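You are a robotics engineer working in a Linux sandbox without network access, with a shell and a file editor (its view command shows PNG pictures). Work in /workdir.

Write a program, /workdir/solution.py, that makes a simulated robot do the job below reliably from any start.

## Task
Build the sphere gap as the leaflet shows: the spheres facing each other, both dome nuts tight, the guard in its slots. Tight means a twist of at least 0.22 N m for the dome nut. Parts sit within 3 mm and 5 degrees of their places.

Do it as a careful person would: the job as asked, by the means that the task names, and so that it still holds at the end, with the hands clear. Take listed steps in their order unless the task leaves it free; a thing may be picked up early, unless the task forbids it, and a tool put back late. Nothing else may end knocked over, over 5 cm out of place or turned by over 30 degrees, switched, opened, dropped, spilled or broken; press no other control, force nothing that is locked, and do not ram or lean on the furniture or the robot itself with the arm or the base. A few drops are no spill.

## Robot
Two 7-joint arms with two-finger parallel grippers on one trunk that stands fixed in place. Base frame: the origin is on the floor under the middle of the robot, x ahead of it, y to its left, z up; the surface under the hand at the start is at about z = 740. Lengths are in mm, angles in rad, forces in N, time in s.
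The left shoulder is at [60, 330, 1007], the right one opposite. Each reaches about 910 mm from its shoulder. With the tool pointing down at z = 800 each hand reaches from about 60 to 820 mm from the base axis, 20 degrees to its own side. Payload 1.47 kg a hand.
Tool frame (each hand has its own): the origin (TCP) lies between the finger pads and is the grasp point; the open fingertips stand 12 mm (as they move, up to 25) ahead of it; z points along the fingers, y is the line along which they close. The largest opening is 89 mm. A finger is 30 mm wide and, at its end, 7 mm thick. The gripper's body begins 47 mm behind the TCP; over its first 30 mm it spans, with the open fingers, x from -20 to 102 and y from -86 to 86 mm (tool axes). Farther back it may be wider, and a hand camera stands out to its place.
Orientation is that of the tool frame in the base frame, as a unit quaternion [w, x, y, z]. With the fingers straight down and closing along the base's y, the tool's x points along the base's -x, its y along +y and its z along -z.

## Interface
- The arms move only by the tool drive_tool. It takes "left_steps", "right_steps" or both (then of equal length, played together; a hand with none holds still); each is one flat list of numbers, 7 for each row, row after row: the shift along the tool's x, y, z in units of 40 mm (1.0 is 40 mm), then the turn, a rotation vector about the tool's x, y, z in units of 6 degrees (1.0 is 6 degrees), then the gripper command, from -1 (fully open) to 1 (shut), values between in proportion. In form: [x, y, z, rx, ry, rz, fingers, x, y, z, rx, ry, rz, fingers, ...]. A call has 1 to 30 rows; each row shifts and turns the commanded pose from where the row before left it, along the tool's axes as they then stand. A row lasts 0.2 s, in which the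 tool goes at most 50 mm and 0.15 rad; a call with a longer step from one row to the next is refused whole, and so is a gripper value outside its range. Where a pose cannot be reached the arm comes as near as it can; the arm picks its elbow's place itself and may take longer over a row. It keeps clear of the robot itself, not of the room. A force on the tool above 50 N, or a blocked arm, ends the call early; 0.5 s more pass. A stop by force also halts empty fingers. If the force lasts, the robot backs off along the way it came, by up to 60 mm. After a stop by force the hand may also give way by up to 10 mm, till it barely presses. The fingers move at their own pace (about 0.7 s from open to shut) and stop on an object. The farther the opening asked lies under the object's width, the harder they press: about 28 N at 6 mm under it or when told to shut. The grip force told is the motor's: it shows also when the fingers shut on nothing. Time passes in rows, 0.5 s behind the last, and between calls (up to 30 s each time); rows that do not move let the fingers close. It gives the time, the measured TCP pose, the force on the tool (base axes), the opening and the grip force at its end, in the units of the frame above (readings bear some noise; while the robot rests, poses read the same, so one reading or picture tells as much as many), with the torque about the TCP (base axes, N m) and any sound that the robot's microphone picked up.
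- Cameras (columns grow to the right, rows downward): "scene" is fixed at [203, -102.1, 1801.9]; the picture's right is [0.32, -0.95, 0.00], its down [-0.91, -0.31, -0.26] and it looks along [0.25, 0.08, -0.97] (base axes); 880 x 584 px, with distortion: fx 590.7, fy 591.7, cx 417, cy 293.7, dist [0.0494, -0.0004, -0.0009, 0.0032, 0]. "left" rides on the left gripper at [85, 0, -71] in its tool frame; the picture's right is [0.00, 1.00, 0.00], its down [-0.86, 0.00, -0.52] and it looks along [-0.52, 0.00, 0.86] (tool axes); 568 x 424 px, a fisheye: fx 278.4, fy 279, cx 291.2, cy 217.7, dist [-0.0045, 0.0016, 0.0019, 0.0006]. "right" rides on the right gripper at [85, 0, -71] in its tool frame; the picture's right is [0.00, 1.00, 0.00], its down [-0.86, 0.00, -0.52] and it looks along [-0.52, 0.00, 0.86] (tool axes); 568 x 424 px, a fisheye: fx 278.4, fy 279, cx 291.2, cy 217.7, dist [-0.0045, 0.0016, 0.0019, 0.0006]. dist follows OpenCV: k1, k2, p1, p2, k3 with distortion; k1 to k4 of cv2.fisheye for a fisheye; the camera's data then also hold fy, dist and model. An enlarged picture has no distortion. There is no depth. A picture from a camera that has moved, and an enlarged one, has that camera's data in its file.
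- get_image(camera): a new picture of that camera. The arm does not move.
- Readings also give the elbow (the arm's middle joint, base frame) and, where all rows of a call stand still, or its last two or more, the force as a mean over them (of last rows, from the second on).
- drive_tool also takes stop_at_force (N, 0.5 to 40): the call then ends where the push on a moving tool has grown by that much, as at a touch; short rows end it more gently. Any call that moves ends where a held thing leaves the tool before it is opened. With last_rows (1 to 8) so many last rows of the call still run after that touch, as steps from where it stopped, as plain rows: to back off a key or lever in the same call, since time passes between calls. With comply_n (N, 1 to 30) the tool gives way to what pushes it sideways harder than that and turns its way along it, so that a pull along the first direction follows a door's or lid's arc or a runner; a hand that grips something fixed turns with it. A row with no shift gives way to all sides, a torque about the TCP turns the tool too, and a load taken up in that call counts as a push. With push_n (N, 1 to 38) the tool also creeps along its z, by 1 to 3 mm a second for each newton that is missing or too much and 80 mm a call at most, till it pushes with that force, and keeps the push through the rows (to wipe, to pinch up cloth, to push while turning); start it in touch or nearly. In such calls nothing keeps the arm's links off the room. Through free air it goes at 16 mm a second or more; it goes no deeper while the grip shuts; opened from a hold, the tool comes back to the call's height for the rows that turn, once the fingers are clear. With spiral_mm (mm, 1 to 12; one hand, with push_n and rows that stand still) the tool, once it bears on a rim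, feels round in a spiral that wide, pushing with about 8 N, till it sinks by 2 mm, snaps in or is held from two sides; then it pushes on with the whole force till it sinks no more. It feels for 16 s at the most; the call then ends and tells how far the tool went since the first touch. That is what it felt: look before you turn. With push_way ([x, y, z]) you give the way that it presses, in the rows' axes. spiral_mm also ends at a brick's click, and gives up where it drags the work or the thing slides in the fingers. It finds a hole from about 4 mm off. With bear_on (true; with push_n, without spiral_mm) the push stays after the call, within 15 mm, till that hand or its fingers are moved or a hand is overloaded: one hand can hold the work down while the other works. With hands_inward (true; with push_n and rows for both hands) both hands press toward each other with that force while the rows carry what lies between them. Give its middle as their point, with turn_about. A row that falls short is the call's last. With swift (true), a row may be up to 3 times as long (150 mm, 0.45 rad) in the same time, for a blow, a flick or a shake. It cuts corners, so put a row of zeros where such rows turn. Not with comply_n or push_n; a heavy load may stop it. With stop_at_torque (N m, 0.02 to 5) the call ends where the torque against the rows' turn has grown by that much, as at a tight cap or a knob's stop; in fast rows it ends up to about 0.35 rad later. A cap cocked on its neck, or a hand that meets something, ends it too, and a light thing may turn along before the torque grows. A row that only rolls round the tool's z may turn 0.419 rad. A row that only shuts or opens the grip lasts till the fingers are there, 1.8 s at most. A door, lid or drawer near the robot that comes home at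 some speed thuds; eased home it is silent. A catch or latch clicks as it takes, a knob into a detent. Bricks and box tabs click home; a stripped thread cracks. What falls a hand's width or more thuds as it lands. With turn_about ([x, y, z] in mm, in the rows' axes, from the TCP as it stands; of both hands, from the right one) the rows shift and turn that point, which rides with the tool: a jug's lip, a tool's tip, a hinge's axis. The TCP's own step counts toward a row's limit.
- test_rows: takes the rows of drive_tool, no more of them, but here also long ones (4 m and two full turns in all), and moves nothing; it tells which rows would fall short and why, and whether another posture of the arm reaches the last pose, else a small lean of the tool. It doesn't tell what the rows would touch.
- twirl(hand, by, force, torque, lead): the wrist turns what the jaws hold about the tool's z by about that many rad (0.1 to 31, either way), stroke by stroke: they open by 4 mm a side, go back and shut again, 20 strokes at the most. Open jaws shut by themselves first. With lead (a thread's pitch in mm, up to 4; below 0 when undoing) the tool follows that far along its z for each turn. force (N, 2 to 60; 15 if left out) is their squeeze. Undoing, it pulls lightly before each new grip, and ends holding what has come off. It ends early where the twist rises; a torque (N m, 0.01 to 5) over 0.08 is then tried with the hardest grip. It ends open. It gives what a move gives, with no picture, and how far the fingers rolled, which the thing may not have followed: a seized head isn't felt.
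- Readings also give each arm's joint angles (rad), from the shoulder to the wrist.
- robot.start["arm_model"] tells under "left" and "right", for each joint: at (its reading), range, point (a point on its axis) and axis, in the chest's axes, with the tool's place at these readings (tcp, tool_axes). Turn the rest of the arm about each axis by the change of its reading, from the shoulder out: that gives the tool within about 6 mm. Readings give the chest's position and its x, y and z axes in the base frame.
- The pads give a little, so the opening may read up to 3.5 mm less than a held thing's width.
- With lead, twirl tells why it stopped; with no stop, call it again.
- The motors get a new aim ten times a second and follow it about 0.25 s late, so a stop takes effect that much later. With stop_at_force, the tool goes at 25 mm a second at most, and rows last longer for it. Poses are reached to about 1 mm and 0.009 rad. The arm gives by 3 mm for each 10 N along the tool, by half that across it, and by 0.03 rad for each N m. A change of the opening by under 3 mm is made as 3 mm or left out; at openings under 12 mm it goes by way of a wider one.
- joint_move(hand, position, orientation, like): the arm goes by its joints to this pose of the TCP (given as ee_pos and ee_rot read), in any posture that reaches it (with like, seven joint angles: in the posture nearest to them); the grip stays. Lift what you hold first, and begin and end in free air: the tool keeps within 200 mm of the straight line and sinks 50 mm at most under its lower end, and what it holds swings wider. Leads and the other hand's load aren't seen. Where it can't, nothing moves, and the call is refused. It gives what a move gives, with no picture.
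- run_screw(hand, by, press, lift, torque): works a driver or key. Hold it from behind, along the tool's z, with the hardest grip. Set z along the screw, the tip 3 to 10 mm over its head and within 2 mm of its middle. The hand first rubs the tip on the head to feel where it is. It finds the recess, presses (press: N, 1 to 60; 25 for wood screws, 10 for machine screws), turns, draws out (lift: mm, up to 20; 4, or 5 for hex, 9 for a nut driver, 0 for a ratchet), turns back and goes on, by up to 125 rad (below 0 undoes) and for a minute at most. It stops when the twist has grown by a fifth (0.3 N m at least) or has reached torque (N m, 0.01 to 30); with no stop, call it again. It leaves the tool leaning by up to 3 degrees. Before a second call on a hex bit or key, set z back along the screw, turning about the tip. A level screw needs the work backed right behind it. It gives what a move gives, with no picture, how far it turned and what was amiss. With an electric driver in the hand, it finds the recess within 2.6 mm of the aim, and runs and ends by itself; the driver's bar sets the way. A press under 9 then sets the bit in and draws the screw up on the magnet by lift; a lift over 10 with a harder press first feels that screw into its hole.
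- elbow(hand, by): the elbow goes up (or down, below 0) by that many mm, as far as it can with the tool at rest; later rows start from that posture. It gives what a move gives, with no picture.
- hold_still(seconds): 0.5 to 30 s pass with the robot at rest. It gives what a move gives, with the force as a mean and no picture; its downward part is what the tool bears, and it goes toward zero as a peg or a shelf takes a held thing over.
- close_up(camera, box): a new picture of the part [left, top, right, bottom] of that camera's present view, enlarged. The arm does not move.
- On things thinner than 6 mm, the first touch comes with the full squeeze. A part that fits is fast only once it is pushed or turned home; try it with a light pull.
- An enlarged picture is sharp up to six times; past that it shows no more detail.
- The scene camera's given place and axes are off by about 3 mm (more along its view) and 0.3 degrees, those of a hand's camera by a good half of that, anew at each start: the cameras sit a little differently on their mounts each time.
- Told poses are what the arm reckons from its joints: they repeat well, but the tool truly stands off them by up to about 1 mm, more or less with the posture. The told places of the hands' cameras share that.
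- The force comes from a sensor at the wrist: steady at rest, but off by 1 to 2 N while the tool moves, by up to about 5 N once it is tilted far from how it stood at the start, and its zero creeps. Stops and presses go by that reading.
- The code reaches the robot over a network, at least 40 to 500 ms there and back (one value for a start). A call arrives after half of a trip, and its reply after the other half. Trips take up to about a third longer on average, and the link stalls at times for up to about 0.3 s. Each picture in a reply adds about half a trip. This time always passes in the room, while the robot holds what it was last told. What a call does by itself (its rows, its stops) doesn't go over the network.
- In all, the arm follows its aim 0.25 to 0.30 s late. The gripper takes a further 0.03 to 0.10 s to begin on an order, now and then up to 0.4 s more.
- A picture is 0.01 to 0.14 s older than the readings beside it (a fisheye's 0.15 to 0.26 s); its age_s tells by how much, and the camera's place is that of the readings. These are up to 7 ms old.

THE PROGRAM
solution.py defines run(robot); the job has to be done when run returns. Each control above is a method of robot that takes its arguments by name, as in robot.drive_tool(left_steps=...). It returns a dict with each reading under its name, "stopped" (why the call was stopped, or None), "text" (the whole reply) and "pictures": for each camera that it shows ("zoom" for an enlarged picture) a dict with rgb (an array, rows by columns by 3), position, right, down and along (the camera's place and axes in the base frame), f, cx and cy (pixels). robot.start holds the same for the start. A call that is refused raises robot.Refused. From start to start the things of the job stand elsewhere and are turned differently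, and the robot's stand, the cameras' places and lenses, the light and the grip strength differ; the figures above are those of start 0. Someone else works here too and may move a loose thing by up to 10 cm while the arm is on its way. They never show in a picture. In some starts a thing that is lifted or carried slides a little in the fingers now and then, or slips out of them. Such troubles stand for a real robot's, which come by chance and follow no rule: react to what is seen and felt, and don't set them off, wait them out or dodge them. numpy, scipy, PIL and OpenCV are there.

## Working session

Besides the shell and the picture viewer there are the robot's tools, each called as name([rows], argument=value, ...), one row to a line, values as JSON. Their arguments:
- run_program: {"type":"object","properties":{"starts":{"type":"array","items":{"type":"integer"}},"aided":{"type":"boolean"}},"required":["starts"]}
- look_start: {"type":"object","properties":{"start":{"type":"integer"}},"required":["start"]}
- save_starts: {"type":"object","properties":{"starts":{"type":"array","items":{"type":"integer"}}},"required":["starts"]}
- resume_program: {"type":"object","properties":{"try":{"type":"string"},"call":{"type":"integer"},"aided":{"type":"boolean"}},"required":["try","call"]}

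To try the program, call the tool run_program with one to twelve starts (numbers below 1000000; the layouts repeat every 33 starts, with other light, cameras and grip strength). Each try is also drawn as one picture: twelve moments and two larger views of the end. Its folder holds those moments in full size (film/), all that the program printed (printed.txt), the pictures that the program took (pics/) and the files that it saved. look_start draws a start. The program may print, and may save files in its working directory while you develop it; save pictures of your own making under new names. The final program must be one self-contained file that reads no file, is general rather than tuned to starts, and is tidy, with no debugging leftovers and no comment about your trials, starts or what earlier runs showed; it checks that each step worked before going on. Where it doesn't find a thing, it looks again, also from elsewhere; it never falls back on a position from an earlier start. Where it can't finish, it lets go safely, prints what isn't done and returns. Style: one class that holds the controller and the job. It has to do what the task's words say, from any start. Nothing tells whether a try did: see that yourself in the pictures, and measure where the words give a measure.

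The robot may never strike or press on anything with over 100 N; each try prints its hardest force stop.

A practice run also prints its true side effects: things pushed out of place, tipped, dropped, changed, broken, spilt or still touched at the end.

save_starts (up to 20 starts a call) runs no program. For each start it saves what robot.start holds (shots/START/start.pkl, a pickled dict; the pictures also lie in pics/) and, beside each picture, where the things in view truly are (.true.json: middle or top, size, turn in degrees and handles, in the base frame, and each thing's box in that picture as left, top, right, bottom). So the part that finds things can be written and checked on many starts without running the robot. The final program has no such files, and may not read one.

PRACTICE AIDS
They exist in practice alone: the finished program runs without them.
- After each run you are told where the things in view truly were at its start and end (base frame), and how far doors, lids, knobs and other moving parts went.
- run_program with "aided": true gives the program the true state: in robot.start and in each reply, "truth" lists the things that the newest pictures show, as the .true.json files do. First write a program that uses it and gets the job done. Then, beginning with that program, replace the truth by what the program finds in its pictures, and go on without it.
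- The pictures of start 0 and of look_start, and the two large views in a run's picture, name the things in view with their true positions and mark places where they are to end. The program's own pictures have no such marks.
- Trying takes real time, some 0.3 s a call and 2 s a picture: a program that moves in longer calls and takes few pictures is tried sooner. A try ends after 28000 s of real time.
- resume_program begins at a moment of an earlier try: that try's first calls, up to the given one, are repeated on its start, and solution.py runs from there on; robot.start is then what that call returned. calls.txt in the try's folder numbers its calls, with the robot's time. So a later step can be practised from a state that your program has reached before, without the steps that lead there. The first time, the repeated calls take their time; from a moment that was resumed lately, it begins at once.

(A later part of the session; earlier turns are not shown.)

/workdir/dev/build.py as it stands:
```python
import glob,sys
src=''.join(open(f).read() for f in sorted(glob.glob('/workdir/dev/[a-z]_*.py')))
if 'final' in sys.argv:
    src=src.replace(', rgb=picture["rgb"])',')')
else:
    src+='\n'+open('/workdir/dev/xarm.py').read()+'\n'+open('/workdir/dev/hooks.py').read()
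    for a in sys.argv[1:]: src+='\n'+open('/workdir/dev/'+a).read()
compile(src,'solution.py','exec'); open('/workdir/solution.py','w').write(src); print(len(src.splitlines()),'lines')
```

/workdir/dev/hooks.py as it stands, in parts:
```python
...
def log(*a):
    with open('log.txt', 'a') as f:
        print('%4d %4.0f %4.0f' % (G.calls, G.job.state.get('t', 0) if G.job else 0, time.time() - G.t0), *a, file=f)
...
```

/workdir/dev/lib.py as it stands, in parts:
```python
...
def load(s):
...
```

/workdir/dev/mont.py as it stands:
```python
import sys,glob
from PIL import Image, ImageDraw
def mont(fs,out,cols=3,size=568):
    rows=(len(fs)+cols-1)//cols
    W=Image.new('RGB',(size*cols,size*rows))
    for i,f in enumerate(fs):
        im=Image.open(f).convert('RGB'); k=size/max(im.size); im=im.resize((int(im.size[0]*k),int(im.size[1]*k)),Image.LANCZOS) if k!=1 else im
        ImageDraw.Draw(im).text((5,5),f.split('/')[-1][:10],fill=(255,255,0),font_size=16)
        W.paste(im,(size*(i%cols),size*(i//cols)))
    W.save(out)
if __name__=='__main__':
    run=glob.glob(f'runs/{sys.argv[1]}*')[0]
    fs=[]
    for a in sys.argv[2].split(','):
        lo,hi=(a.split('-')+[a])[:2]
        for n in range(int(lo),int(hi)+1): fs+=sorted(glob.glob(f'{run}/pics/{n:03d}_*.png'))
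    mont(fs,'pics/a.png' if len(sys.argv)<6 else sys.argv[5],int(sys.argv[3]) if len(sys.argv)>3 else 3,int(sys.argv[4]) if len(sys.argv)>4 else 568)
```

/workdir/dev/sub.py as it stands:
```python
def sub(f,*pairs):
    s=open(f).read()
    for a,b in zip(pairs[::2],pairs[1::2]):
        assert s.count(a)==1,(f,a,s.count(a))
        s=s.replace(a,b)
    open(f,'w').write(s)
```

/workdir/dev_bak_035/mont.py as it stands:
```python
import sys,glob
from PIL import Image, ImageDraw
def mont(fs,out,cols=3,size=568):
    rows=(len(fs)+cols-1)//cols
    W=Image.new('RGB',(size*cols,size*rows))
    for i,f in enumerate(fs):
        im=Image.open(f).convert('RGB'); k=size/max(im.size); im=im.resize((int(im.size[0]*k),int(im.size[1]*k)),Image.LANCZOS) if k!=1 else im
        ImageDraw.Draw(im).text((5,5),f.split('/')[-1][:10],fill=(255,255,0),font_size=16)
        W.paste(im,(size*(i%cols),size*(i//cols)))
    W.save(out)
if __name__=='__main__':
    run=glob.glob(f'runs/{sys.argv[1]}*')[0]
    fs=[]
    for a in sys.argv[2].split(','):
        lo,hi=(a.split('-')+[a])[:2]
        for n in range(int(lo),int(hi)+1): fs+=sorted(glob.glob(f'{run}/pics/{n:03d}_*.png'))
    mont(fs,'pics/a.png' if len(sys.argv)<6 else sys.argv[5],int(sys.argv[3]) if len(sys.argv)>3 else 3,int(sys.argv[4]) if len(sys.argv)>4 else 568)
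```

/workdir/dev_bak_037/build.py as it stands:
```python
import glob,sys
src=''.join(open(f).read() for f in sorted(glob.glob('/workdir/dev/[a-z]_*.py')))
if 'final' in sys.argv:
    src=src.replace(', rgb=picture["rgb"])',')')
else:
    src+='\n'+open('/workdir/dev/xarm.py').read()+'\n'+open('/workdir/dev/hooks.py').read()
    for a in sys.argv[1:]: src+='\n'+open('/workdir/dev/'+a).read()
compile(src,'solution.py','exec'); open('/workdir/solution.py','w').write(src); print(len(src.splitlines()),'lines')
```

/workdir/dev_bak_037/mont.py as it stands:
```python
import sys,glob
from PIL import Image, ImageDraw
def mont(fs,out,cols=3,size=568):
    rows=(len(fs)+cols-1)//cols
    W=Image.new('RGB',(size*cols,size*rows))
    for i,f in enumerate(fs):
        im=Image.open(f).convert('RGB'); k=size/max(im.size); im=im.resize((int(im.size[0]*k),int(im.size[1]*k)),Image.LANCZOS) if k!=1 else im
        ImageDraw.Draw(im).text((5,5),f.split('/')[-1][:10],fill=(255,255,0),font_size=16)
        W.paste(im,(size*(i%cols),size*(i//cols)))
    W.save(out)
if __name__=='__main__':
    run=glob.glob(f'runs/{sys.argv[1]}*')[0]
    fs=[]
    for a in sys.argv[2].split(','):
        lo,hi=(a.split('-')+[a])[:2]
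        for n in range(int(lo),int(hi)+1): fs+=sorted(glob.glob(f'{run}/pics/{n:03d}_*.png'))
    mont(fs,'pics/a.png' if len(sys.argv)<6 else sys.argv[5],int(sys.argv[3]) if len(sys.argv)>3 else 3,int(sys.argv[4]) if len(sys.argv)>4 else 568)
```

```bash
cd /workdir; python3 dev/mont.py 038_start400 166,176,177,182,183,202,203,205,206 3 520; python3 - <<'E'
import json,glob
for n in (166,169,176,177,182,183,202,203):
    for f in glob.glob(f'/workdir/runs/038_start400/pics/{n:03d}_*.json'):
        j=json.load(open(f)); print(f.split('/')[-1],{k:j[k] for k in ('position','along','right') if k in j})
E
sed -n 1,103p dev/hooks.py
```

```text
182_zoom.json {'position': [303.7, 507.1, 1147.0], 'along': [0.2121, -0.4696, -0.8571], 'right': [0.9129, 0.4081, 0.0023]}
183_zoom.json {'position': [491.2, -68.7, 1040.8], 'along': [-0.0044, 0.2676, -0.9635], 'right': [-0.9999, 0.0134, 0.0082]}
import time, pickle, traceback
np.set_printoptions(precision=1, suppress=True, linewidth=200)
G = Record(job=None, n=0, t0=time.time(), calls=0, fits=[])
def log(*a):
    with open('log.txt', 'a') as f:
        print('%4d %4.0f %4.0f' % (G.calls, G.job.state.get('t', 0) if G.job else 0, time.time() - G.t0), *a, file=f)
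def brief(item):
    return '%s%s%s t%.0f y%.0f' % (item.kind, '#' if item.fixed and item.kind in STEPS else '', middle_of(item), tilt_of(item.frame[:3, 2]),
        np.degrees(np.arctan2(*item.frame[1::-1, 2 if tilt_of(item.frame[:3, 2]) > 45 else 0])))
def overlay(view, items, size=420):
    s = size / max(view.rgb.shape)
    im = cv2.resize(np.ascontiguousarray(view.rgb), None, fx=s, fy=s, interpolation=cv2.INTER_AREA)
    for model, F, others, col in items:
        for p in (pixels(view, outline(model, F, view, others).places) + 0.5) * s - 0.5:
            cv2.circle(im, (int(p[0] * 16), int(p[1] * 16)), 10, col, -1, cv2.LINE_AA, 4)
    out = np.zeros((size, size, 3), np.uint8); out[:im.shape[0], :im.shape[1]] = im[:size, :size]
    return out
def save(tag, ims):
    if ims:
        G.n += 1; cv2.imwrite('ov%03d_%s.jpg' % (G.n, tag), np.hstack(ims)[:, :, ::-1]); return 'ov%03d' % G.n
_fitted = fitted
def fitted(model, frame, views, others=(), *a, **k):
    F, met = _fitted(model, frame, views, others, *a, **k)
    G.fits = G.fits[-5:] + [(model, frame, F, met, views, others)]
    return F, met
def show_fit(tag, i=-1):
    if len(G.fits) < -i: return ''
    model, F0, F, met, views, others = G.fits[i]
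    d = carry(F, model.middle[None])[0] - carry(F0, model.middle[None])[0]
    return '%s d%s r%s met %.2f n%d' % (save(tag, [overlay(v, [(model, F, others, (0, 255, 0))]) for v in views if v.lens is None][-3:]), d, np.degrees(turn_of(F @ inverse(F0))), met, len(views))
def wrap(name, after=None, before=None):
    plain = getattr(SphereGapBuilder, name)
    def hooked(self, *a, **k):
        G.job = self
        if before: before(self, *a, **k)
        try:
            r = plain(self, *a, **k)
        except RuntimeError as e:
            if after and not getattr(e, 'seen', 0):
                e.seen = 1; log('TROUBLE in', name, e, show_fit('trouble'))
            raise
        if after: after(self, r, *a, **k)
        return r
    setattr(SphereGapBuilder, name, hooked)
def a_call(s, r, name, **k):
    G.calls += 1
    if r.get('stopped') and not ('stop_at_force' in k or 'stop_at_torque' in k): log('STOP', name, r['stopped'])
    if 'short' in r.get('text', '') or 'near as' in r.get('text', ''): log('SHORT', r['text'][:300].replace('\n', ' '), s.joints('left'), s.joints('right'))
    for t in r.get('truth') or ():
        k = NAMES.get(t['name'])
        if k:
            G.truth = [o for o in G.truth if not (o['k'] == k and length(o['c'] - t['centre']) < 3)] + [dict(k=k, c=np.array(t['centre'], float), yaw=t['yaw'], tilt=t.get('tilt', 0), n=G.calls)]
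NAMES = {'electrode post': 'post', 'sphere electrode': 'electrode', 'dome nut': 'nut', 'spark guard': 'guard', 'electrode holder': 'holder'}
G.truth = []
def err(item, since=3):
    T = [t for t in G.truth if t['k'] == item.kind and t['n'] > G.calls - since]
    if not T: return ''
    t = min(T, key=lambda t: length(t['c'] - middle_of(item)) - 0.01 * t['n'])
    return 'ERR%s true t%.0f y%.0f' % (middle_of(item) - t['c'], t['tilt'], t['yaw'])
def in_hand(s):
    h, p = s.load.hand, s.load.part
    T = [t for t in G.truth if t['k'] == p.kind and t['n'] > G.calls - 6]
    if not T: return ''
    t = min(T, key=lambda t: length(t['c'] - middle_of(p)) - 0.5 * t['n'])
    return 'inhand true %s est %s' % (carry(inverse(s.tool(h)), t['c'][None])[0], carry(inverse(s.load.grip.tool), p.shape.middle[None])[0])
wrap('call', a_call)
def a_survey(s, r, st):
    log('survey', '; '.join(brief(t) + (' ' + err(t, 25)[:-9] if G.truth else '') for t in s.things))
    V = s.views[-8:]; items = [(t.shape, t.frame, (), (0, 255, 0)) for t in s.things]
    G.n += 1; cv2.imwrite('ov%03d_survey.jpg' % G.n, np.vstack([np.hstack([overlay(v, items, 568)[:424] for v in V[i:i + 2]]) for i in (0, 4)])[:, :, ::-1])
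wrap('survey', a_survey)
wrap('find_base', lambda s, r: log('base', s.base.frame[:3, 3], {h: (m[:3, 3], np.degrees(turn_of(m)).round(2).tolist()) for h, m in s.mounts.items()}))
def a_plan(s, p, kind):
    T, U = p.part.frame @ p.grip.tool, p.option.frame @ p.grip.tool
    log('PLAN', 'seat' if p.seating else 'PARK', p.hand, brief(p.part), '->', p.option.frame[:3, 3], 'cost %.1f care %.1f w%.0f open %.0f depth %.0f' % (p.cost, s.care, p.grip.width, p.grip.opening, p.grip.depth),
        'tilt %.0f/%.0f yaw %.0f/%.0f' % (tilt_of(-T[:3, 2]), tilt_of(-U[:3, 2]), np.degrees(lean_and_yaw(T)[1]), np.degrees(lean_and_yaw(U)[1])))
wrap('next_plan', a_plan)
wrap('confirm', lambda s, r, *a: log(' confirm %.1f' % r, show_fit('confirm', -2), 'fresh %.2f' % G.fits[-1][3], err(a[1])))
wrap('pick', lambda s, r, p: log(' pick', r, 'width', s.width(p.hand), s.state[p.hand + '_force'], in_hand(s) if r else ''))
wrap('carry_to', lambda s, r, o: None)
wrap('set_fingers', lambda s, r, h, o: o == 0 and s.still_to_do() != 'tighten' and log('  shut', s.width(h), s.state['stopped']))
wrap('sight_load', lambda s, r, b: log(' sight %.1f' % r, show_fit('load'), 'w', s.width(s.load.hand), err(s.load.part), in_hand(s)))
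wrap('lower', lambda s, r, *a: log(' lower %.1f' % r, s.state[s.load.hand + '_force'], str(s.state['stopped'])[:18]))
wrap('insert', lambda s, r, o: None)
wrap('put_down', lambda s, r, o: None)
wrap('let_go', lambda s, r: None)
wrap('withdraw', lambda s, r, h: None)
wrap('unwind', lambda s, r, h: length(s.joints(h) - G.q) > 0.05 and log(' unwound', h, G.q, s.joints(h)), lambda s, h: setattr(G, 'q', s.joints(h)))
wrap('check_seated', lambda s, r, p, pl: log(' seated', brief(p), show_fit('seated'), err(p)))
wrap('roll', lambda s, r, h, d, *a, **k: log('  roll %.1f' % d, 'yaw %.1f z %.1f' % (np.degrees(lean_and_yaw(s.tool(h))[1]), s.tool(h)[2, 3]), 'w', s.width(h), s.state[h + '_force'], s.state[h + '_wrist_torque'], str(r)[:18]))
wrap('tighten', lambda s, r, n: log(' tightened', n.tight))
wrap('shows', lambda s, r, p, v, reach: reach == 3 and (G.glance.append('%s%s%.2f' % (p.kind[0], '' if v and v[0].lens else 'z', G.fits[-1][3]))))
G.glance = []
wrap('glance', lambda s, r: log(' glance', *G.glance), lambda s: G.glance.clear())
wrap('in_reach', lambda s, r, *a: r or log(' unreachable'))
wrap('free_hands', lambda s, r: None)
def run(robot):
    robot.start.setdefault('arm_model', ARM_MODEL)
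    try:
        SphereGapBuilder(robot).build()
    except Exception:
        log(traceback.format_exc()); raise
    log('END')
```

View /workdir/pics/a.png

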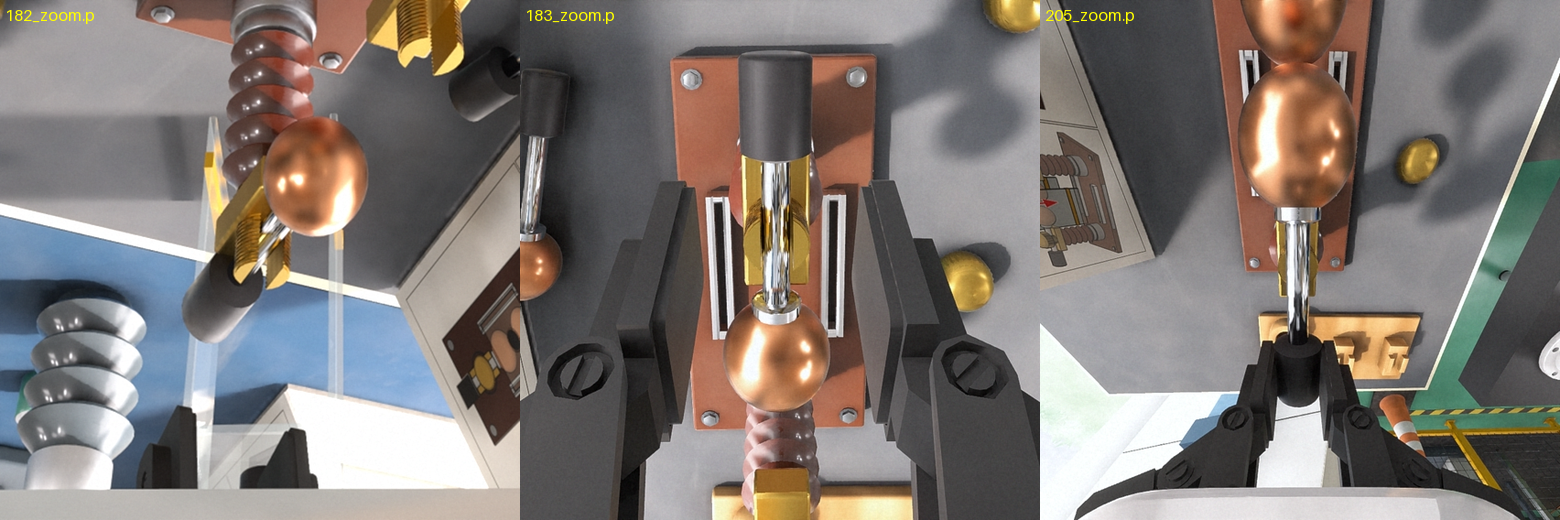

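```bash
cd /workdir/dev; cp ../solution.py /workdir/dev/final_038.txt; python3 - <<'E'
from sub import sub
sub('hooks.py',
'''    if 'short' in r.get('text', '')''','''    if name == 'joint_move': log('JM', r.get('text', '')[:200].replace('\\n', ' '))
    if 'short' in r.get('text', '')''')
E
python3 build.py
```

```text
1873 lines
```

run_program(starts=[400,416])

```text
start 400: the program ran to its end; ended at 787 s after 488 calls; force stops 0; side effects: none; picture: runs/039_start400/film.png
truly, at the start (base frame, mm): electrode post middle [545.0, 259.0, 802.0], turned -13.0 degrees; sphere electrode middle [375.0, 23.0, 763.0], turned -164.0 degrees; electrode post middle [408.0, 179.0, 802.0], turned 28.0 degrees; sphere electrode middle [624.0, 40.0, 757.0], turned 78.0 degrees; spark guard middle [551.0, -130.0, 824.0], turned -64.0 degrees; dome nut middle [360.0, -57.0, 752.0], turned 103.0 degrees; dome nut middle [377.0, 108.0, 752.0], turned 171.0 degrees; electrode holder middle [433.0, 326.0, 760.0], turned -91.0 degrees; varistor middle [390.0, -300.0, 751.0], turned -90.0 degrees; arrester housing middle [510.0, -320.0, 791.0], turned -90.0 degrees; leaflet middle [751.0, -9.0, 873.0], turned -87.0 degrees
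truly, at the end (base frame, mm): electrode post middle [490.0, 15.0, 818.0], turned -91.0 degrees; sphere electrode middle [490.0, 19.0, 867.0], turned 88.0 degrees; electrode post middle [490.0, 165.0, 818.0], turned 89.0 degrees; sphere electrode middle [490.0, 161.0, 867.0], turned -91.0 degrees; spark guard middle [490.0, 90.0, 838.0], turned -90.0 degrees; dome nut middle [490.0, 15.0, 884.0], turned 98.0 degrees; dome nut middle [490.0, 165.0, 884.0], turned 178.0 degrees; varistor middle [390.0, -300.0, 751.0], turned -90.0 degrees; arrester housing middle [510.0, -320.0, 791.0], turned -90.0 degrees; varistor middle [390.0, -370.0, 751.0], turned -90.0 degrees; electrode holder middle [433.0, 326.0, 760.0], turned -91.0 degrees; varistor middle [390.0, -440.0, 751.0], turned -90.0 degrees; varistor middle [510.0, -420.0, 751.0], turned -90.0 degrees
Trouble: the left hand was stopped: stopped in row 1 (left hand): the held thing left the tool; the commanded pose is now the measured one.
Trouble: the right hand was stopped: stopped in row 5 (right hand): the held thing left the tool; the commanded pose is now the measured one.
The sphere gap is built.

start 416: the program ran to its end; ended at 765 s after 488 calls; force stops 0; side effects: none; picture: runs/039_start416/film.png
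truly, at the start (base frame, mm): electrode post middle [271.0, 301.0, 802.0], turned -133.0 degrees; sphere electrode middle [316.0, 180.0, 762.0], turned 76.0 degrees; electrode post middle [534.0, 39.0, 802.0], turned 128.0 degrees; sphere electrode middle [394.0, 47.0, 766.0], turned -36.0 degrees; spark guard middle [482.0, -197.0, 824.0], turned 54.0 degrees; dome nut middle [288.0, -141.0, 752.0], turned 59.0 degrees; dome nut middle [271.0, -222.0, 752.0], turned -21.0 degrees; arrester housing middle [460.0, -370.0, 791.0], turned -90.0 degrees; electrode holder middle [434.0, 268.0, 760.0], turned -94.0 degrees; varistor middle [340.0, -350.0, 751.0], turned -90.0 degrees; varistor middle [340.0, -420.0, 751.0], turned -90.0 degrees; varistor middle [460.0, -470.0, 751.0], turned -90.0 degrees; leaflet middle [674.0, 40.0, 873.0], turned -90.0 degrees; varistor middle [340.0, -490.0, 751.0], turned -90.0 degrees
truly, at the end (base frame, mm): electrode post middle [440.0, 115.0, 818.0], turned 89.0 degrees; sphere electrode middle [440.0, -30.0, 867.0], turned 89.0 degrees; electrode post middle [440.0, -35.0, 818.0], turned 89.0 degrees; sphere electrode middle [440.0, 111.0, 867.0], turned -92.0 degrees; spark guard middle [440.0, 40.0, 838.0], turned 90.0 degrees; dome nut middle [440.0, -35.0, 884.0], turned 56.0 degrees; dome nut middle [440.0, 115.0, 884.0], turned -15.0 degrees; varistor middle [340.0, -350.0, 751.0], turned -90.0 degrees; arrester housing middle [460.0, -370.0, 791.0], turned -90.0 degrees; varistor middle [340.0, -420.0, 751.0], turned -90.0 degrees; electrode holder middle [434.0, 268.0, 760.0], turned -94.0 degrees; varistor middle [340.0, -490.0, 751.0], turned -90.0 degrees; varistor middle [460.0, -470.0, 751.0], turned -90.0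 degrees
Trouble: there is no way for the post.
The sphere gap is built.
```

```bash
cd /workdir; grep -n "PLAN\|TROUBLE\|SHORT\|STOP\|unwound\|JM\|unreach" runs/039_start400/log.txt | cut -c1-240; echo; grep -n "PLAN\|TROUBLE\|SHORT\|STOP\|unwound\|unreach" runs/039_start416/log.txt | cut -c1-240; python3 - <<'E'
import json,glob
for f in sorted(glob.glob('/workdir/runs/038_start400/pics/*.json')):
    n=int(f.split('/')[-1][:3])
    if 183<n<250:
        j=json.load(open(f)); print(f.split('/')[-1],j.get('position'),j.get('along'),j.get('right'),{k:v for k,v in j.items() if k in('t','age_s')})
E
```

```text
3:  23   25   73 PLAN seat left post[409.6 179.5 802. ] t0 y-151 -> [490.4 165.3 756. ] cost 0.3 care 1.0 w24 open 44 depth 8 tilt 0/0 yaw -151/-90
8:  35   62   89 STOP drive_tool stopped in row 1 (left hand): the held thing left the tool; the commanded pose is now the measured one
9:  35   62   89 TROUBLE in carry_to the left hand was stopped: stopped in row 1 (left hand): the held thing left the tool; the commanded pose is now the measured one ov004 d[-0.1  0.  -0.1] r[ 0.1 -0.1 -0. ] met 0.56 n1
10:  60   96  128 JM t: 96.5 left_ee_pos: [340.7, 430.9, 1074.6] left_ee_rot: [0.001, 0.547, 0.837, 0.002] left_force: [0.0, 0.3, 0.2] left_wrist_torque: [-0.05, 0.0, -0.01] left_gripper_width: 88.7 left_finger_force: 0.1
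11:  60   96  128  unwound left [ 0.7 -0.9 -0.6  2.3 -0.5  1.6  2.2] [ 0.1 -0.7 -0.3  2.3 -0.2  1.5  1.8]
12:  61   98  130 JM t: 98.3 left_ee_pos: [340.7, 431.2, 1074.9] left_ee_rot: [0.002, 0.547, 0.837, 0.003] left_force: [0.3, 0.5, 0.0] left_wrist_torque: [-0.07, 0.04, 0.0] left_gripper_width: 88.7 left_finger_force: 0.1 
13:  61   98  130  unwound right [ 1.  -0.7 -0.5  2.3 -0.3  1.6  2.6] [ 0.2 -0.6  0.1  2.3  0.   1.5  2.2]
15:  61   98  162 PLAN seat left post[411.  180.3 802. ] t0 y-153 -> [490.4 165.3 756. ] cost 0.3 care 1.0 w24 open 44 depth 8 tilt 0/0 yaw 27/90
25:  94  162  231 PLAN seat left post[544.6 258.6 802. ] t0 y167 -> [490.2  15.3 756. ] cost 0.8 care 1.0 w24 open 44 depth 8 tilt 0/0 yaw 167/90
35: 126  214  301 PLAN seat right electrode[376.   24.4 762.5] t93 y-164 -> [489.8  15.  867.6] cost 2.4 care 1.0 w24 open 44 depth 9 tilt 18/15 yaw -164/90
40: 137  238  319 STOP drive_tool stopped in row 5 (right hand): the held thing left the tool; the commanded pose is now the measured one
41: 137  238  319 TROUBLE in carry_to the right hand was stopped: stopped in row 5 (right hand): the held thing left the tool; the commanded pose is now the measured one ov018 d[ 0.1 -0.2 -0.1] r[-0.   0.1 -0. ] met 0.61 n1
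42: 162  273  358 JM t: 273.1 left_ee_pos: [340.9, 431.1, 1075.9] left_ee_rot: [0.003, 0.546, 0.838, 0.002] left_force: [0.0, 0.3, 0.2] left_wrist_torque: [-0.06, 0.0, 0.0] left_gripper_width: 88.7 left_finger_force: 0.0 
43: 162  273  358  unwound left [ 0.7 -0.9 -0.6  2.2 -0.5  1.6  2.2] [ 0.1 -0.7 -0.3  2.3 -0.2  1.5  1.8]
44: 163  275  359 JM t: 274.7 left_ee_pos: [340.8, 431.4, 1076.3] left_ee_rot: [0.004, 0.545, 0.838, 0.003] left_force: [0.0, 0.3, -0.1] left_wrist_torque: [-0.06, 0.0, 0.0] left_gripper_width: 88.7 left_finger_force: 0.0
45: 163  275  359  unwound right [ 0.8 -0.7 -0.4  2.3 -0.2  1.5  2.5] [ 0.2 -0.6  0.1  2.3  0.   1.5  2.2]
47: 163  275  384 PLAN seat right electrode[383.1  28.7 762.7] t94 y-164 -> [489.8  15.  867.6] cost 2.6 care 1.0 w24 open 44 depth 6 tilt 4/1 yaw 16/-90
56: 195  338  441 JM t: 338.3 left_ee_pos: [340.8, 431.4, 1076.3] left_ee_rot: [0.004, 0.545, 0.838, 0.003] left_force: [0.2, 0.2, 0.3] left_wrist_torque: [-0.05, 0.03, 0.01] left_gripper_width: 88.7 left_finger_force: 0.
57: 195  338  441  unwound right [ 0.5 -0.6 -0.2  2.3 -0.1  1.5  2.4] [ 0.2 -0.6  0.1  2.3  0.   1.5  2.2]
59: 197  338  452 PLAN seat right electrode[626.1  40.7 757.1] t85 y78 -> [490.8 165.5 867.5] cost 4.4 care 1.0 w24 open 44 depth 6 tilt 5/1 yaw -102/90
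68: 228  392  510 JM t: 391.9 left_ee_pos: [340.8, 431.4, 1076.3] left_ee_rot: [0.004, 0.545, 0.838, 0.003] left_force: [0.1, 0.4, 0.2] left_wrist_torque: [-0.07, 0.01, 0.0] left_gripper_width: 88.7 left_finger_force: 0.0
69: 228  392  510  unwound right [ 0.9 -0.7 -0.4  2.3 -0.3  1.5  2.6] [ 0.2 -0.7  0.1  2.3  0.1  1.5  2.2]
71: 230  392  518 PLAN seat left nut[377.5 109.1 751.9] t0 y150 -> [490.8 165.5 876.5] cost 1.1 care 1.0 w33 open 53 depth 7 tilt 0/0 yaw 90/91
114: 334  566  739 JM t: 566.2 left_ee_pos: [339.0, 430.5, 1073.6] left_ee_rot: [0.003, 0.542, 0.84, 0.0] left_force: [0.1, 0.2, -0.1] left_wrist_torque: [-0.04, 0.02, 0.0] left_gripper_width: 88.4 left_finger_force: 0.0 l
115: 334  566  739  unwound left [-0.6 -0.6  0.2  2.3  0.1  1.5  1.5] [ 0.1 -0.7 -0.3  2.3 -0.2  1.5  1.9]
118: 336  566  747 PLAN seat right nut[360.9 -56.2 751.9] t0 y155 -> [489.8  15.  876.6] cost 1.1 care 1.0 w33 open 53 depth 7 tilt 0/0 yaw 75/72
159: 438  728  960 PLAN seat right guard[ 552.2 -128.8  823.8] t0 y-64 -> [490.3  90.3 754. ] cost 0.6 care 1.0 w68 open 88 depth 12 tilt 0/0 yaw -64/-90

3:  24   27   40  unwound left [-0.3 -0.8  0.   2.4  0.   1.5  1.7] [ 0.1 -0.8 -0.2  2.4 -0.1  1.6  1.9]
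5:  25   28   42  unwound right [ 0.7 -0.8 -0.3  2.4 -0.2  1.6  2.4] [ 0.1 -0.7  0.   2.4  0.   1.5  2.1]
7:  27   28   82 PLAN PARK left electrode[394.   47.8 766.9] t76 y-36 -> [279.3   4.2 756.2] cost 3.8 care 1.0 w24 open 44 depth 4 tilt 14/11 yaw -32/-80
16:  55  106  142  unwound left [ 2.4  0.8 -2.8  2.3  0.2  1.6  1.5] [ 0.1 -0.8 -0.2  2.3 -0.1  1.6  1.9]
18:  57  106  147 PLAN seat right post[534.3  40.3 800.8] t1 y128 -> [440.2 -34.6 756. ] cost 0.3 care 1.0 w24 open 44 depth 8 tilt 1/0 yaw 128/90
28:  89  144  200 PLAN seat left post[270.8 302.3 802. ] t0 y48 -> [439.6 115.4 756. ] cost 0.7 care 1.0 w24 open 44 depth 8 tilt 0/0 yaw -132/-90
33:  99  158  214 TROUBLE in carry_to there is no way for the post ov013 d[-0.   0.2  0.6] r[ 0.1 -0.1 -0.1] met 0.58 n1
36: 127  196  261  unwound right [ 0.8 -0.8 -0.4  2.3 -0.3  1.6  2.5] [ 0.1 -0.8  0.   2.4  0.   1.5  2.1]
38: 127  196  284 PLAN seat left post[270.5 301.9 802. ] t0 y-133 -> [439.6 115.4 756. ] cost 3.2 care 1.0 w52 open 72 depth 9 tilt 15/15 yaw -43/-180
50: 169  263  366 PLAN seat left electrode[315.9 180.8 762.7] t80 y76 -> [440.6 -34.9 867.7] cost 1.9 care 1.0 w24 open 44 depth 9 tilt 5/15 yaw 76/90
60: 201  313  429 PLAN seat right electrode[280.9  -1.  757.1] t85 y-80 -> [439.5 115.6 867.5] cost 2.1 care 1.0 w24 open 44 depth 9 tilt 5/1 yaw -80/-89
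70: 233  363  488 PLAN seat right nut[ 287.8 -141.9  751.9] t0 y145 -> [440.6 -34.9 876.7] cost 1.2 care 1.0 w33 open 53 depth 7 tilt 0/0 yaw -75/-81
80: 264  413  541  unwound right [ 0.7 -0.8 -0.3  2.4 -0.2  1.6  2.4] [ 0.1 -0.8  0.   2.4  0.   1.5  2.1]
109: 332  529  691  unwound right [-0.2 -0.8  0.2  2.4  0.1  1.6  2. ] [ 0.1 -0.7  0.   2.4  0.   1.5  2.1]
112: 334  529  696 PLAN seat right nut[ 270.4 -223.2  751.9] t0 y150 -> [439.5 115.5 876.5] cost 1.6 care 1.0 w33 open 53 depth 7 tilt 0/0 yaw -90/-84
122: 365  581  760  unwound right [ 0.8 -0.9 -0.4  2.3 -0.3  1.6  2.5] [ 0.1 -0.7  0.   2.4  0.   1.5  2.1]
154: 436  710  925  unwound left [-0.4 -0.8  0.1  2.4  0.1  1.5  1.7] [ 0.1 -0.8 -0.2  2.4 -0.1  1.5  1.9]
157: 438  710  928 PLAN seat right guard[ 482.2 -197.4  823.8] t0 y54 -> [439.9  40.4 754. ] cost 0.6 care 1.0 w68 open 88 depth 12 tilt 0/0 yaw 54/90
187_left.json [303.7, 507.1, 1147.0] [0.2121, -0.4696, -0.8571] [0.913, 0.4081, 0.0023] {'age_s': 0.189}
188_right.json [307.0, -327.6, 1145.3] [0.2112, 0.4773, -0.853] [-0.9134, 0.407, 0.0016] {'age_s': 0.2}
193_zoom.json [634.5, 62.1, 919.4] [-0.1067, -0.428, -0.8975] [0.9765, -0.2153, -0.0135] {'age_s': 0.202}
196_zoom.json [633.6, 67.5, 849.3] [-0.1149, -0.4238, -0.8984] [0.9762, -0.2157, -0.023] {'age_s': 0.205}
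204_zoom.json [303.7, 507.1, 1147.0] [0.2121, -0.4697, -0.857] [0.9129, 0.4081, 0.0023] {'age_s': 0.176}
205_zoom.json [492.7, 126.9, 997.5] [-0.0185, 0.517, -0.8558] [-0.9998, -0.0011, 0.0209] {'age_s': 0.184}
210_zoom.json [303.7, 507.1, 1147.0] [0.2121, -0.4696, -0.8571] [0.9129, 0.4081, 0.0022] {'age_s': 0.164}
211_zoom.json [489.9, 129.3, 989.9] [-0.0129, 0.4573, -0.8892] [-0.9998, 0.0059, 0.0175] {'age_s': 0.182}
233_left.json [297.9, 238.5, 1147.0] [0.5004, 0.1298, -0.856] [-0.2562, 0.9667, -0.0032] {'age_s': 0.174}
234_right.json [298.4, -57.2, 1145.8] [0.5022, -0.1396, -0.8533] [0.2672, 0.9636, -0.0004] {'age_s': 0.206}
236_left.json [444.5, 197.1, 1145.4] [-0.0934, 0.5116, -0.8542] [-0.9841, -0.1777, 0.0011] {'age_s': 0.17}
237_right.json [445.6, -16.3, 1143.8] [-0.0946, -0.5077, -0.8564] [0.9843, -0.1763, -0.0042] {'age_s': 0.206}
239_left.json [624.5, 255.7, 1146.8] [-0.5128, -0.0361, -0.8578] [0.0821, -0.9966, -0.0071] {'age_s': 0.18}
240_right.json [625.1, -75.9, 1145.7] [-0.5126, 0.0439, -0.8575] [-0.0846, -0.9964, -0.0004] {'age_s': 0.192}
242_left.json [463.7, 435.5, 1146.3] [0.0428, -0.5148, -0.8562] [0.997, 0.0774, 0.0033] {'age_s': 0.179}
243_right.json [464.3, -254.9, 1145.2] [0.0423, 0.517, -0.855] [-0.9965, 0.0837, 0.0014] {'age_s': 0.191}
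247_zoom.json [304.6, 508.3, 1146.5] [0.2063, -0.4711, -0.8576] [0.9144, 0.4048, -0.0024] {'age_s': 0.191}
249_zoom.json [306.6, -327.7, 1144.5] [0.2122, 0.4731, -0.855] [-0.9155, 0.4023, -0.0046] {'age_s': 0.2}
```

```bash
cd /workdir; cat > solution.py <<'E'
def run(robot):
    print(robot.start.get("text"))
    print("stopped:", robot.start.get("stopped"))
    for c in ("scene", "right", "left"):
        robot.get_image(camera=c)
E
sed -n 184,202p runs/038_start400/calls.txt
```

```text
184 301.1 s drive_tool
185 302.0 s drive_tool
186 302.9 s drive_tool
187 307.6 s drive_tool
188 308.9 s drive_tool
189 309.9 s drive_tool
190 310.8 s drive_tool
191 311.7 s drive_tool
192 312.6 s drive_tool
193 319.4 s drive_tool
194 323.4 s drive_tool
195 330.9 s joint_move
196 331.8 s drive_tool
197 332.7 s drive_tool
198 333.6 s drive_tool
199 334.4 s drive_tool
200 341.1 s drive_tool
201 342.8 s drive_tool
202 342.9 s get_image
```

resume_program(try="038_start400", call=189)

```text
start 400: the program ran to its end; ended at 311 s after 3 calls; force stops 0; side effects: none; picture: runs/040_start400/film.png
truly, at the start (base frame, mm): electrode post middle [545.0, 259.0, 802.0], turned -13.0 degrees; sphere electrode middle [375.0, 23.0, 763.0], turned -164.0 degrees; electrode post middle [408.0, 179.0, 802.0], turned 28.0 degrees; sphere electrode middle [624.0, 40.0, 757.0], turned 78.0 degrees; spark guard middle [551.0, -130.0, 824.0], turned -64.0 degrees; dome nut middle [360.0, -57.0, 752.0], turned 103.0 degrees; dome nut middle [377.0, 108.0, 752.0], turned 171.0 degrees; electrode holder middle [433.0, 326.0, 760.0], turned -91.0 degrees; varistor middle [390.0, -300.0, 751.0], turned -90.0 degrees; arrester housing middle [510.0, -320.0, 791.0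], turned -90.0 degrees; leaflet middle [751.0, -9.0, 873.0], turned -87.0 degrees
truly, at the end (base frame, mm): electrode post middle [490.0, 15.0, 818.0], turned -90.0 degrees; sphere electrode middle [491.0, 19.0, 867.0], turned 89.0 degrees; electrode post middle [490.0, 164.0, 818.0], turned 90.0 degrees; sphere electrode middle [490.0, 159.0, 867.0], turned -90.0 degrees; spark guard middle [551.0, -130.0, 824.0], turned -64.0 degrees; dome nut middle [360.0, -57.0, 752.0], turned 103.0 degrees; dome nut middle [377.0, 108.0, 752.0], turned 171.0 degrees; electrode holder middle [433.0, 326.0, 760.0], turned -91.0 degrees; leaflet middle [751.0, -9.0, 873.0], turned -87.0 degrees
t: 309.9
left_ee_pos: [339.1, 429.1, 1076.0]
left_ee_rot: [0.0, 0.543, 0.84, 0.001]
left_force: [0.0, 0.5, 0.5]
left_wrist_torque: [-0.08, 0.01, 0.01]
left_gripper_width: 88.7
left_finger_force: 0.1
left_joint angles: [0.286, -0.705, -0.422, 2.271, -0.271, 1.531, 1.96]
left_elbow: [-81.1, 394.1, 1261.1]
right_ee_pos: [490.5, 209.6, 899.0]
right_ee_rot: [-0.035, -0.702, 0.711, -0.022]
right_force: [-0.3, -0.1, 0.3]
right_wrist_torque: [0.02, -0.04, 0.03]
right_gripper_width: 35.7
right_finger_force: 0.2
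right_joint angles: [0.918, 1.194, -0.049, 0.358, 0.01, 1.663, 2.484]
right_elbow: [239.1, -100.0, 1066.0]
right hand out of reach, approached as far as the arm can: row 2 (row 2: the arm is stretched; short by 15.0 mm and 0.0 rad)
right joints allow a turn about the tool's z of: [0.524, -5.585]
chest position: [0.2, 0.1, 1006.9]
chest axes: [[1.0, 0.0, 0.0], [0.0, 1.0, 0.0], [0.0, 0.0, 1.0]]
stopped: None
```

resume_program(try="038_start400", call=193)

```text
start 400: the program ran to its end; ended at 320 s after 3 calls; force stops 0; side effects: none; picture: runs/041_start400/film.png
truly, at the start (base frame, mm): electrode post middle [545.0, 259.0, 802.0], turned -13.0 degrees; sphere electrode middle [375.0, 23.0, 763.0], turned -164.0 degrees; electrode post middle [408.0, 179.0, 802.0], turned 28.0 degrees; sphere electrode middle [624.0, 40.0, 757.0], turned 78.0 degrees; spark guard middle [551.0, -130.0, 824.0], turned -64.0 degrees; dome nut middle [360.0, -57.0, 752.0], turned 103.0 degrees; dome nut middle [377.0, 108.0, 752.0], turned 171.0 degrees; electrode holder middle [433.0, 326.0, 760.0], turned -91.0 degrees; varistor middle [390.0, -300.0, 751.0], turned -90.0 degrees; arrester housing middle [510.0, -320.0, 791.0], turned -90.0 degrees; leaflet middle [751.0, -9.0, 873.0], turned -87.0 degrees
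truly, at the end (base frame, mm): electrode post middle [490.0, 15.0, 818.0], turned -90.0 degrees; sphere electrode middle [491.0, 19.0, 867.0], turned 89.0 degrees; electrode post middle [490.0, 164.0, 818.0], turned 90.0 degrees; sphere electrode middle [490.0, 159.0, 867.0], turned -90.0 degrees; spark guard middle [551.0, -130.0, 824.0], turned -64.0 degrees; dome nut middle [360.0, -57.0, 752.0], turned 103.0 degrees; dome nut middle [377.0, 108.0, 752.0], turned 171.0 degrees; varistor middle [390.0, -300.0, 751.0], turned -90.0 degrees; arrester housing middle [510.0, -320.0, 791.0], turned -90.0 degrees; electrode holder middle [433.0, 326.0, 760.0], turned -91.0 degrees; varistor middle [390.0, -370.0, 751.0], turned -90.0 degrees; leaflet middle [751.0, -9.0, 873.0], turned -87.0 degrees; varistor middle [390.0, -440.0, 751.0], turned -90.0 degrees; varistor middle [510.0, -420.0, 751.0], turned -90.0 degrees
t: 319.4
left_ee_pos: [340.3, 430.6, 1075.0]
left_ee_rot: [0.0, 0.543, 0.84, 0.001]
left_force: [0.4, 0.3, 0.2]
left_wrist_torque: [-0.06, 0.06, 0.0]
left_gripper_width: 88.7
left_finger_force: 0.1
left_joint angles: [0.284, -0.7, -0.428, 2.271, -0.272, 1.527, 1.955]
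left_elbow: [-80.1, 394.1, 1262.1]
right_ee_pos: [384.3, -111.7, 1024.9]
right_ee_rot: [0.003, 0.309, 0.951, -0.012]
right_force: [0.2, 0.1, -0.1]
right_wrist_torque: [-0.02, 0.04, 0.03]
right_gripper_width: 88.7
right_finger_force: 0.2
right_joint angles: [0.492, -0.283, 0.098, 2.161, 0.009, 1.278, -1.929]
right_elbow: [30.1, -340.0, 1303.0]
right joints allow a turn about the tool's z of: [5.934, -1.222]
chest position: [0.2, 0.0, 1006.9]
chest axes: [[1.0, 0.0, 0.0], [0.0, 1.0, 0.0001], [0.0, -0.0001, 1.0]]
stopped: None
```

resume_program(try="038_start400", call=195)

```text
start 400: the program ran to its end; ended at 332 s after 3 calls; force stops 0; side effects: none; picture: runs/042_start400/film.png
truly, at the start (base frame, mm): electrode post middle [545.0, 259.0, 802.0], turned -13.0 degrees; sphere electrode middle [375.0, 23.0, 763.0], turned -164.0 degrees; electrode post middle [408.0, 179.0, 802.0], turned 28.0 degrees; sphere electrode middle [624.0, 40.0, 757.0], turned 78.0 degrees; spark guard middle [551.0, -130.0, 824.0], turned -64.0 degrees; dome nut middle [360.0, -57.0, 752.0], turned 103.0 degrees; dome nut middle [377.0, 108.0, 752.0], turned 171.0 degrees; electrode holder middle [433.0, 326.0, 760.0], turned -91.0 degrees; varistor middle [390.0, -300.0, 751.0], turned -90.0 degrees; arrester housing middle [510.0, -320.0, 791.0], turned -90.0 degrees; leaflet middle [751.0, -9.0, 873.0], turned -87.0 degrees
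truly, at the end (base frame, mm): electrode post middle [490.0, 15.0, 818.0], turned -90.0 degrees; sphere electrode middle [491.0, 19.0, 867.0], turned 89.0 degrees; electrode post middle [490.0, 164.0, 818.0], turned 90.0 degrees; sphere electrode middle [490.0, 159.0, 867.0], turned -90.0 degrees; spark guard middle [551.0, -130.0, 824.0], turned -64.0 degrees; dome nut middle [360.0, -57.0, 752.0], turned 103.0 degrees; dome nut middle [377.0, 108.0, 752.0], turned 171.0 degrees; varistor middle [390.0, -300.0, 751.0], turned -90.0 degrees; arrester housing middle [510.0, -320.0, 791.0], turned -90.0 degrees; varistor middle [390.0, -370.0, 751.0], turned -90.0 degrees; electrode holder middle [433.0, 326.0, 760.0], turned -91.0 degrees; varistor middle [390.0, -440.0, 751.0], turned -90.0 degrees; varistor middle [510.0, -420.0, 751.0], turned -90.0 degrees
t: 330.9
left_ee_pos: [340.3, 430.4, 1075.0]
left_ee_rot: [0.0, 0.543, 0.84, 0.001]
left_force: [0.1, 0.4, 0.4]
left_wrist_torque: [-0.07, 0.01, 0.0]
left_gripper_width: 88.7
left_finger_force: 0.1
left_joint angles: [0.284, -0.7, -0.426, 2.271, -0.272, 1.527, 1.955]
left_elbow: [-80.1, 394.1, 1262.1]
right_ee_pos: [339.0, -250.8, 1075.8]
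right_ee_rot: [-0.002, -0.544, 0.839, -0.002]
right_force: [0.1, 0.3, 0.4]
right_wrist_torque: [-0.06, 0.04, 0.03]
right_gripper_width: 88.7
right_finger_force: 0.2
right_joint angles: [0.157, -0.644, 0.086, 2.292, 0.047, 1.494, 2.215]
right_elbow: [-72.9, -347.0, 1273.0]
chest position: [0.2, 0.1, 1006.9]
chest axes: [[1.0, 0.0, 0.0], [0.0, 1.0, 0.0], [0.0, 0.0, 1.0]]
stopped: None
```

resume_program(try="038_start400", call=360)

```text
start 400: the program ran to its end; ended at 583 s after 3 calls; force stops 1, the hardest at 50 N; side effects: none; picture: runs/043_start400/film.png
truly, at the start (base frame, mm): electrode post middle [545.0, 259.0, 802.0], turned -13.0 degrees; sphere electrode middle [375.0, 23.0, 763.0], turned -164.0 degrees; electrode post middle [408.0, 179.0, 802.0], turned 28.0 degrees; sphere electrode middle [624.0, 40.0, 757.0], turned 78.0 degrees; spark guard middle [551.0, -130.0, 824.0], turned -64.0 degrees; dome nut middle [360.0, -57.0, 752.0], turned 103.0 degrees; dome nut middle [377.0, 108.0, 752.0], turned 171.0 degrees; electrode holder middle [433.0, 326.0, 760.0], turned -91.0 degrees; varistor middle [390.0, -300.0, 751.0], turned -90.0 degrees; arrester housing middle [510.0, -320.0, 791.0], turned -90.0 degrees; leaflet middle [751.0, -9.0, 873.0], turned -87.0 degrees
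truly, at the end (base frame, mm): electrode post middle [490.0, 15.0, 818.0], turned -90.0 degrees; sphere electrode middle [491.0, 19.0, 867.0], turned 89.0 degrees; electrode post middle [490.0, 165.0, 818.0], turned 89.0 degrees; sphere electrode middle [490.0, 160.0, 867.0], turned -90.0 degrees; spark guard middle [551.0, -130.0, 824.0], turned -64.0 degrees; dome nut middle [360.0, -57.0, 752.0], turned 103.0 degrees; dome nut middle [490.0, 165.0, 884.0], turned 175.0 degrees; varistor middle [390.0, -300.0, 751.0], turned -90.0 degrees; arrester housing middle [510.0, -320.0, 791.0], turned -90.0 degrees; varistor middle [390.0, -370.0, 751.0], turned -90.0 degrees; electrode holder middle [433.0, 326.0, 760.0], turned -91.0 degrees; varistor middle [390.0, -440.0, 751.0], turned -90.0 degrees; varistor middle [510.0, -420.0, 751.0], turned -90.0 degrees
t: 581.9
left_ee_pos: [339.9, 430.6, 1073.9]
left_ee_rot: [0.002, 0.543, 0.84, 0.002]
left_force: [0.0, 0.5, 0.0]
left_wrist_torque: [-0.08, -0.02, 0.01]
left_gripper_width: 88.7
left_finger_force: 0.1
left_joint angles: [0.072, -0.658, -0.29, 2.285, -0.178, 1.491, 1.847]
left_elbow: [-78.1, 355.1, 1270.1]
right_ee_pos: [340.9, -250.1, 1074.2]
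right_ee_rot: [0.001, -0.547, 0.837, -0.001]
right_force: [0.1, 0.7, 0.3]
right_wrist_torque: [-0.11, 0.01, 0.03]
right_gripper_width: 88.7
right_finger_force: 0.2
right_joint angles: [0.169, -0.642, 0.077, 2.299, 0.044, 1.482, 2.211]
right_elbow: [-71.9, -349.0, 1273.0]
chest position: [0.3, 0.1, 1006.9]
chest axes: [[1.0, 0.0, -0.0001], [0.0, 1.0, 0.0], [0.0001, 0.0, 1.0]]
stops so far: 1, the hardest at 50 N
stopped: None
```

```bash
cd /workdir; sed -n 79,113p runs/039_start400/log.txt | cut -c1-170; grep -h -B1 -A0 "tightened" runs/03[5-9]_*/log.txt | grep -c True; grep -h "tightened" runs/03[5-9]_*/log.txt | grep -c False
```

```text
 257  430  564  seated nut#[490.7 166.  888.2] t0 y151 ov034 d[ 0.1  0.5 -0.4] r[ 0.  -0.   0.1] met 0.63 n2 
 261  437  572  glance g0.55 n0.47
 267  449  585   roll 0.3 yaw -65.8 z 937.0 w 43.5 [0.0, 0.3, 0.2] [-0.05, 0.0, 0.0] None
 272  462  604   roll 255.0 yaw 39.3 z 905.9 w 33.1 [0.1, 0.0, 0.1] [-0.13, 0.02, 0.01] None
 274  468  609   roll -254.9 yaw -65.8 z 905.9 w 44.1 [0.0, 0.4, 0.3] [-0.07, 0.0, -0.01] None
 279  479  625   roll 255.0 yaw 39.3 z 905.6 w 33.6 [0.6, -1.7, 0.3] [-0.24, -0.16, 0.01] None
 281  483  629   roll -254.9 yaw -65.8 z 906.1 w 44.1 [0.2, 0.2, 0.2] [-0.04, 0.03, 0.0] None
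 286  495  644   roll 255.0 yaw 39.5 z 904.9 w 33.9 [0.5, -0.5, -0.1] [-0.02, 0.01, 0.01] None
 288  500  649   roll -254.6 yaw -65.8 z 905.5 w 44.1 [0.1, 0.1, 0.1] [-0.02, 0.0, 0.0] None
 293  511  670   roll 255.0 yaw 39.2 z 904.8 w 33.6 [0.4, -0.7, -0.8] [-0.13, -0.03, 0.0] None
 295  516  675   roll -255.0 yaw -65.5 z 905.2 w 44.1 [-0.2, 0.5, 0.0] [-0.08, -0.02, 0.0] None
 300  525  688   roll 255.0 yaw -110.5 z 907.6 w 31.9 [0.5, 0.0, 0.7] [-0.06, -0.03, -0.01] stopped in row 12 
 303  531  693   roll -0.1 yaw 105.1 z 907.7 w 44.1 [0.2, 0.3, 0.0] [-0.06, 0.03, 0.0] None
 308  536  698   roll 1.5 yaw 103.6 z 900.8 w 33.9 [0.4, -0.3, 0.0] [-0.02, 0.03, 0.07] None
 309  537  700   roll 1.5 yaw 102.3 z 900.8 w 33.9 [0.5, 0.1, -0.1] [-0.06, 0.02, 0.14] None
 310  538  701   roll 1.5 yaw 100.9 z 900.7 w 33.9 [0.5, 0.2, 0.1] [-0.06, 0.0, 0.16] None
 311  539  702   roll 1.5 yaw 99.5 z 900.7 w 33.9 [0.3, 0.4, 0.0] [-0.07, 0.02, 0.15] None
 312  540  703   roll 1.5 yaw 98.1 z 900.7 w 33.9 [0.7, 0.2, 0.3] [-0.08, 0.16, 0.21] None
 313  541  705   roll 1.5 yaw 96.3 z 900.7 w 33.9 [0.4, -0.1, -0.1] [-0.03, -0.01, 0.25] None
 314  542  707   roll 1.5 yaw 94.8 z 900.7 w 33.9 [-0.1, 0.0, -0.1] [-0.04, -0.01, 0.2] None
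 315  542  708   roll 1.5 yaw 93.6 z 900.7 w 33.9 [-0.1, 0.2, -0.1] [-0.08, -0.02, 0.24] None
 316  543  710   roll 1.5 yaw 91.9 z 900.7 w 33.9 [0.3, 0.0, 0.0] [-0.03, 0.05, 0.24] None
 317  544  711   roll 1.5 yaw 90.4 z 900.7 w 33.9 [0.2, 0.2, -0.1] [-0.06, 0.04, 0.27] None
 318  545  713   roll 1.5 yaw 89.1 z 900.7 w 33.9 [0.0, 0.0, -0.3] [-0.04, 0.01, 0.26] None
 319  546  714   roll 1.5 yaw 87.4 z 900.6 w 33.9 [0.1, 0.2, 0.1] [-0.07, 0.0, 0.25] None
 320  547  716   roll 1.5 yaw 86.2 z 900.6 w 33.9 [0.0, 0.2, 0.0] [-0.05, 0.0, 0.21] None
 321  548  717   roll 1.5 yaw 84.4 z 900.6 w 33.9 [0.0, 0.2, -0.2] [-0.04, -0.01, 0.19] None
 322  548  718   roll 1.5 yaw 82.9 z 900.6 w 33.9 [0.2, 0.3, -0.1] [-0.07, 0.02, 0.18] None
 323  549  720   roll 1.5 yaw 81.2 z 900.6 w 33.6 [0.1, 0.1, -0.2] [-0.04, -0.01, 0.15] None
 324  550  721   roll 1.5 yaw 79.6 z 900.6 w 33.6 [2.0, -0.7, -0.1] [-0.06, 0.03, 0.07] None
 325  551  722   roll 1.5 yaw 78.0 z 900.6 w 33.6 [1.0, 0.3, -0.2] [-0.05, 0.02, 0.07] None
 326  552  724   roll 1.5 yaw 76.7 z 900.6 w 33.6 [0.8, 0.5, 0.1] [-0.07, 0.03, 0.15] None
 327  553  725   roll 1.5 yaw 75.5 z 900.6 w 33.1 [2.1, 1.5, -0.1] [-0.04, 0.0, 0.21] None
 328  554  727   roll -1.0 yaw 75.9 z 900.7 w 33.1 [1.4, 0.6, 0.0] [-0.07, -0.11, -0.01] None
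 329  554  729   roll -1.5 yaw 77.4 z 900.7 w 33.1 [1.3, -0.3, 0.1] [-0.11, -0.08, 0.01] None
37
0
```

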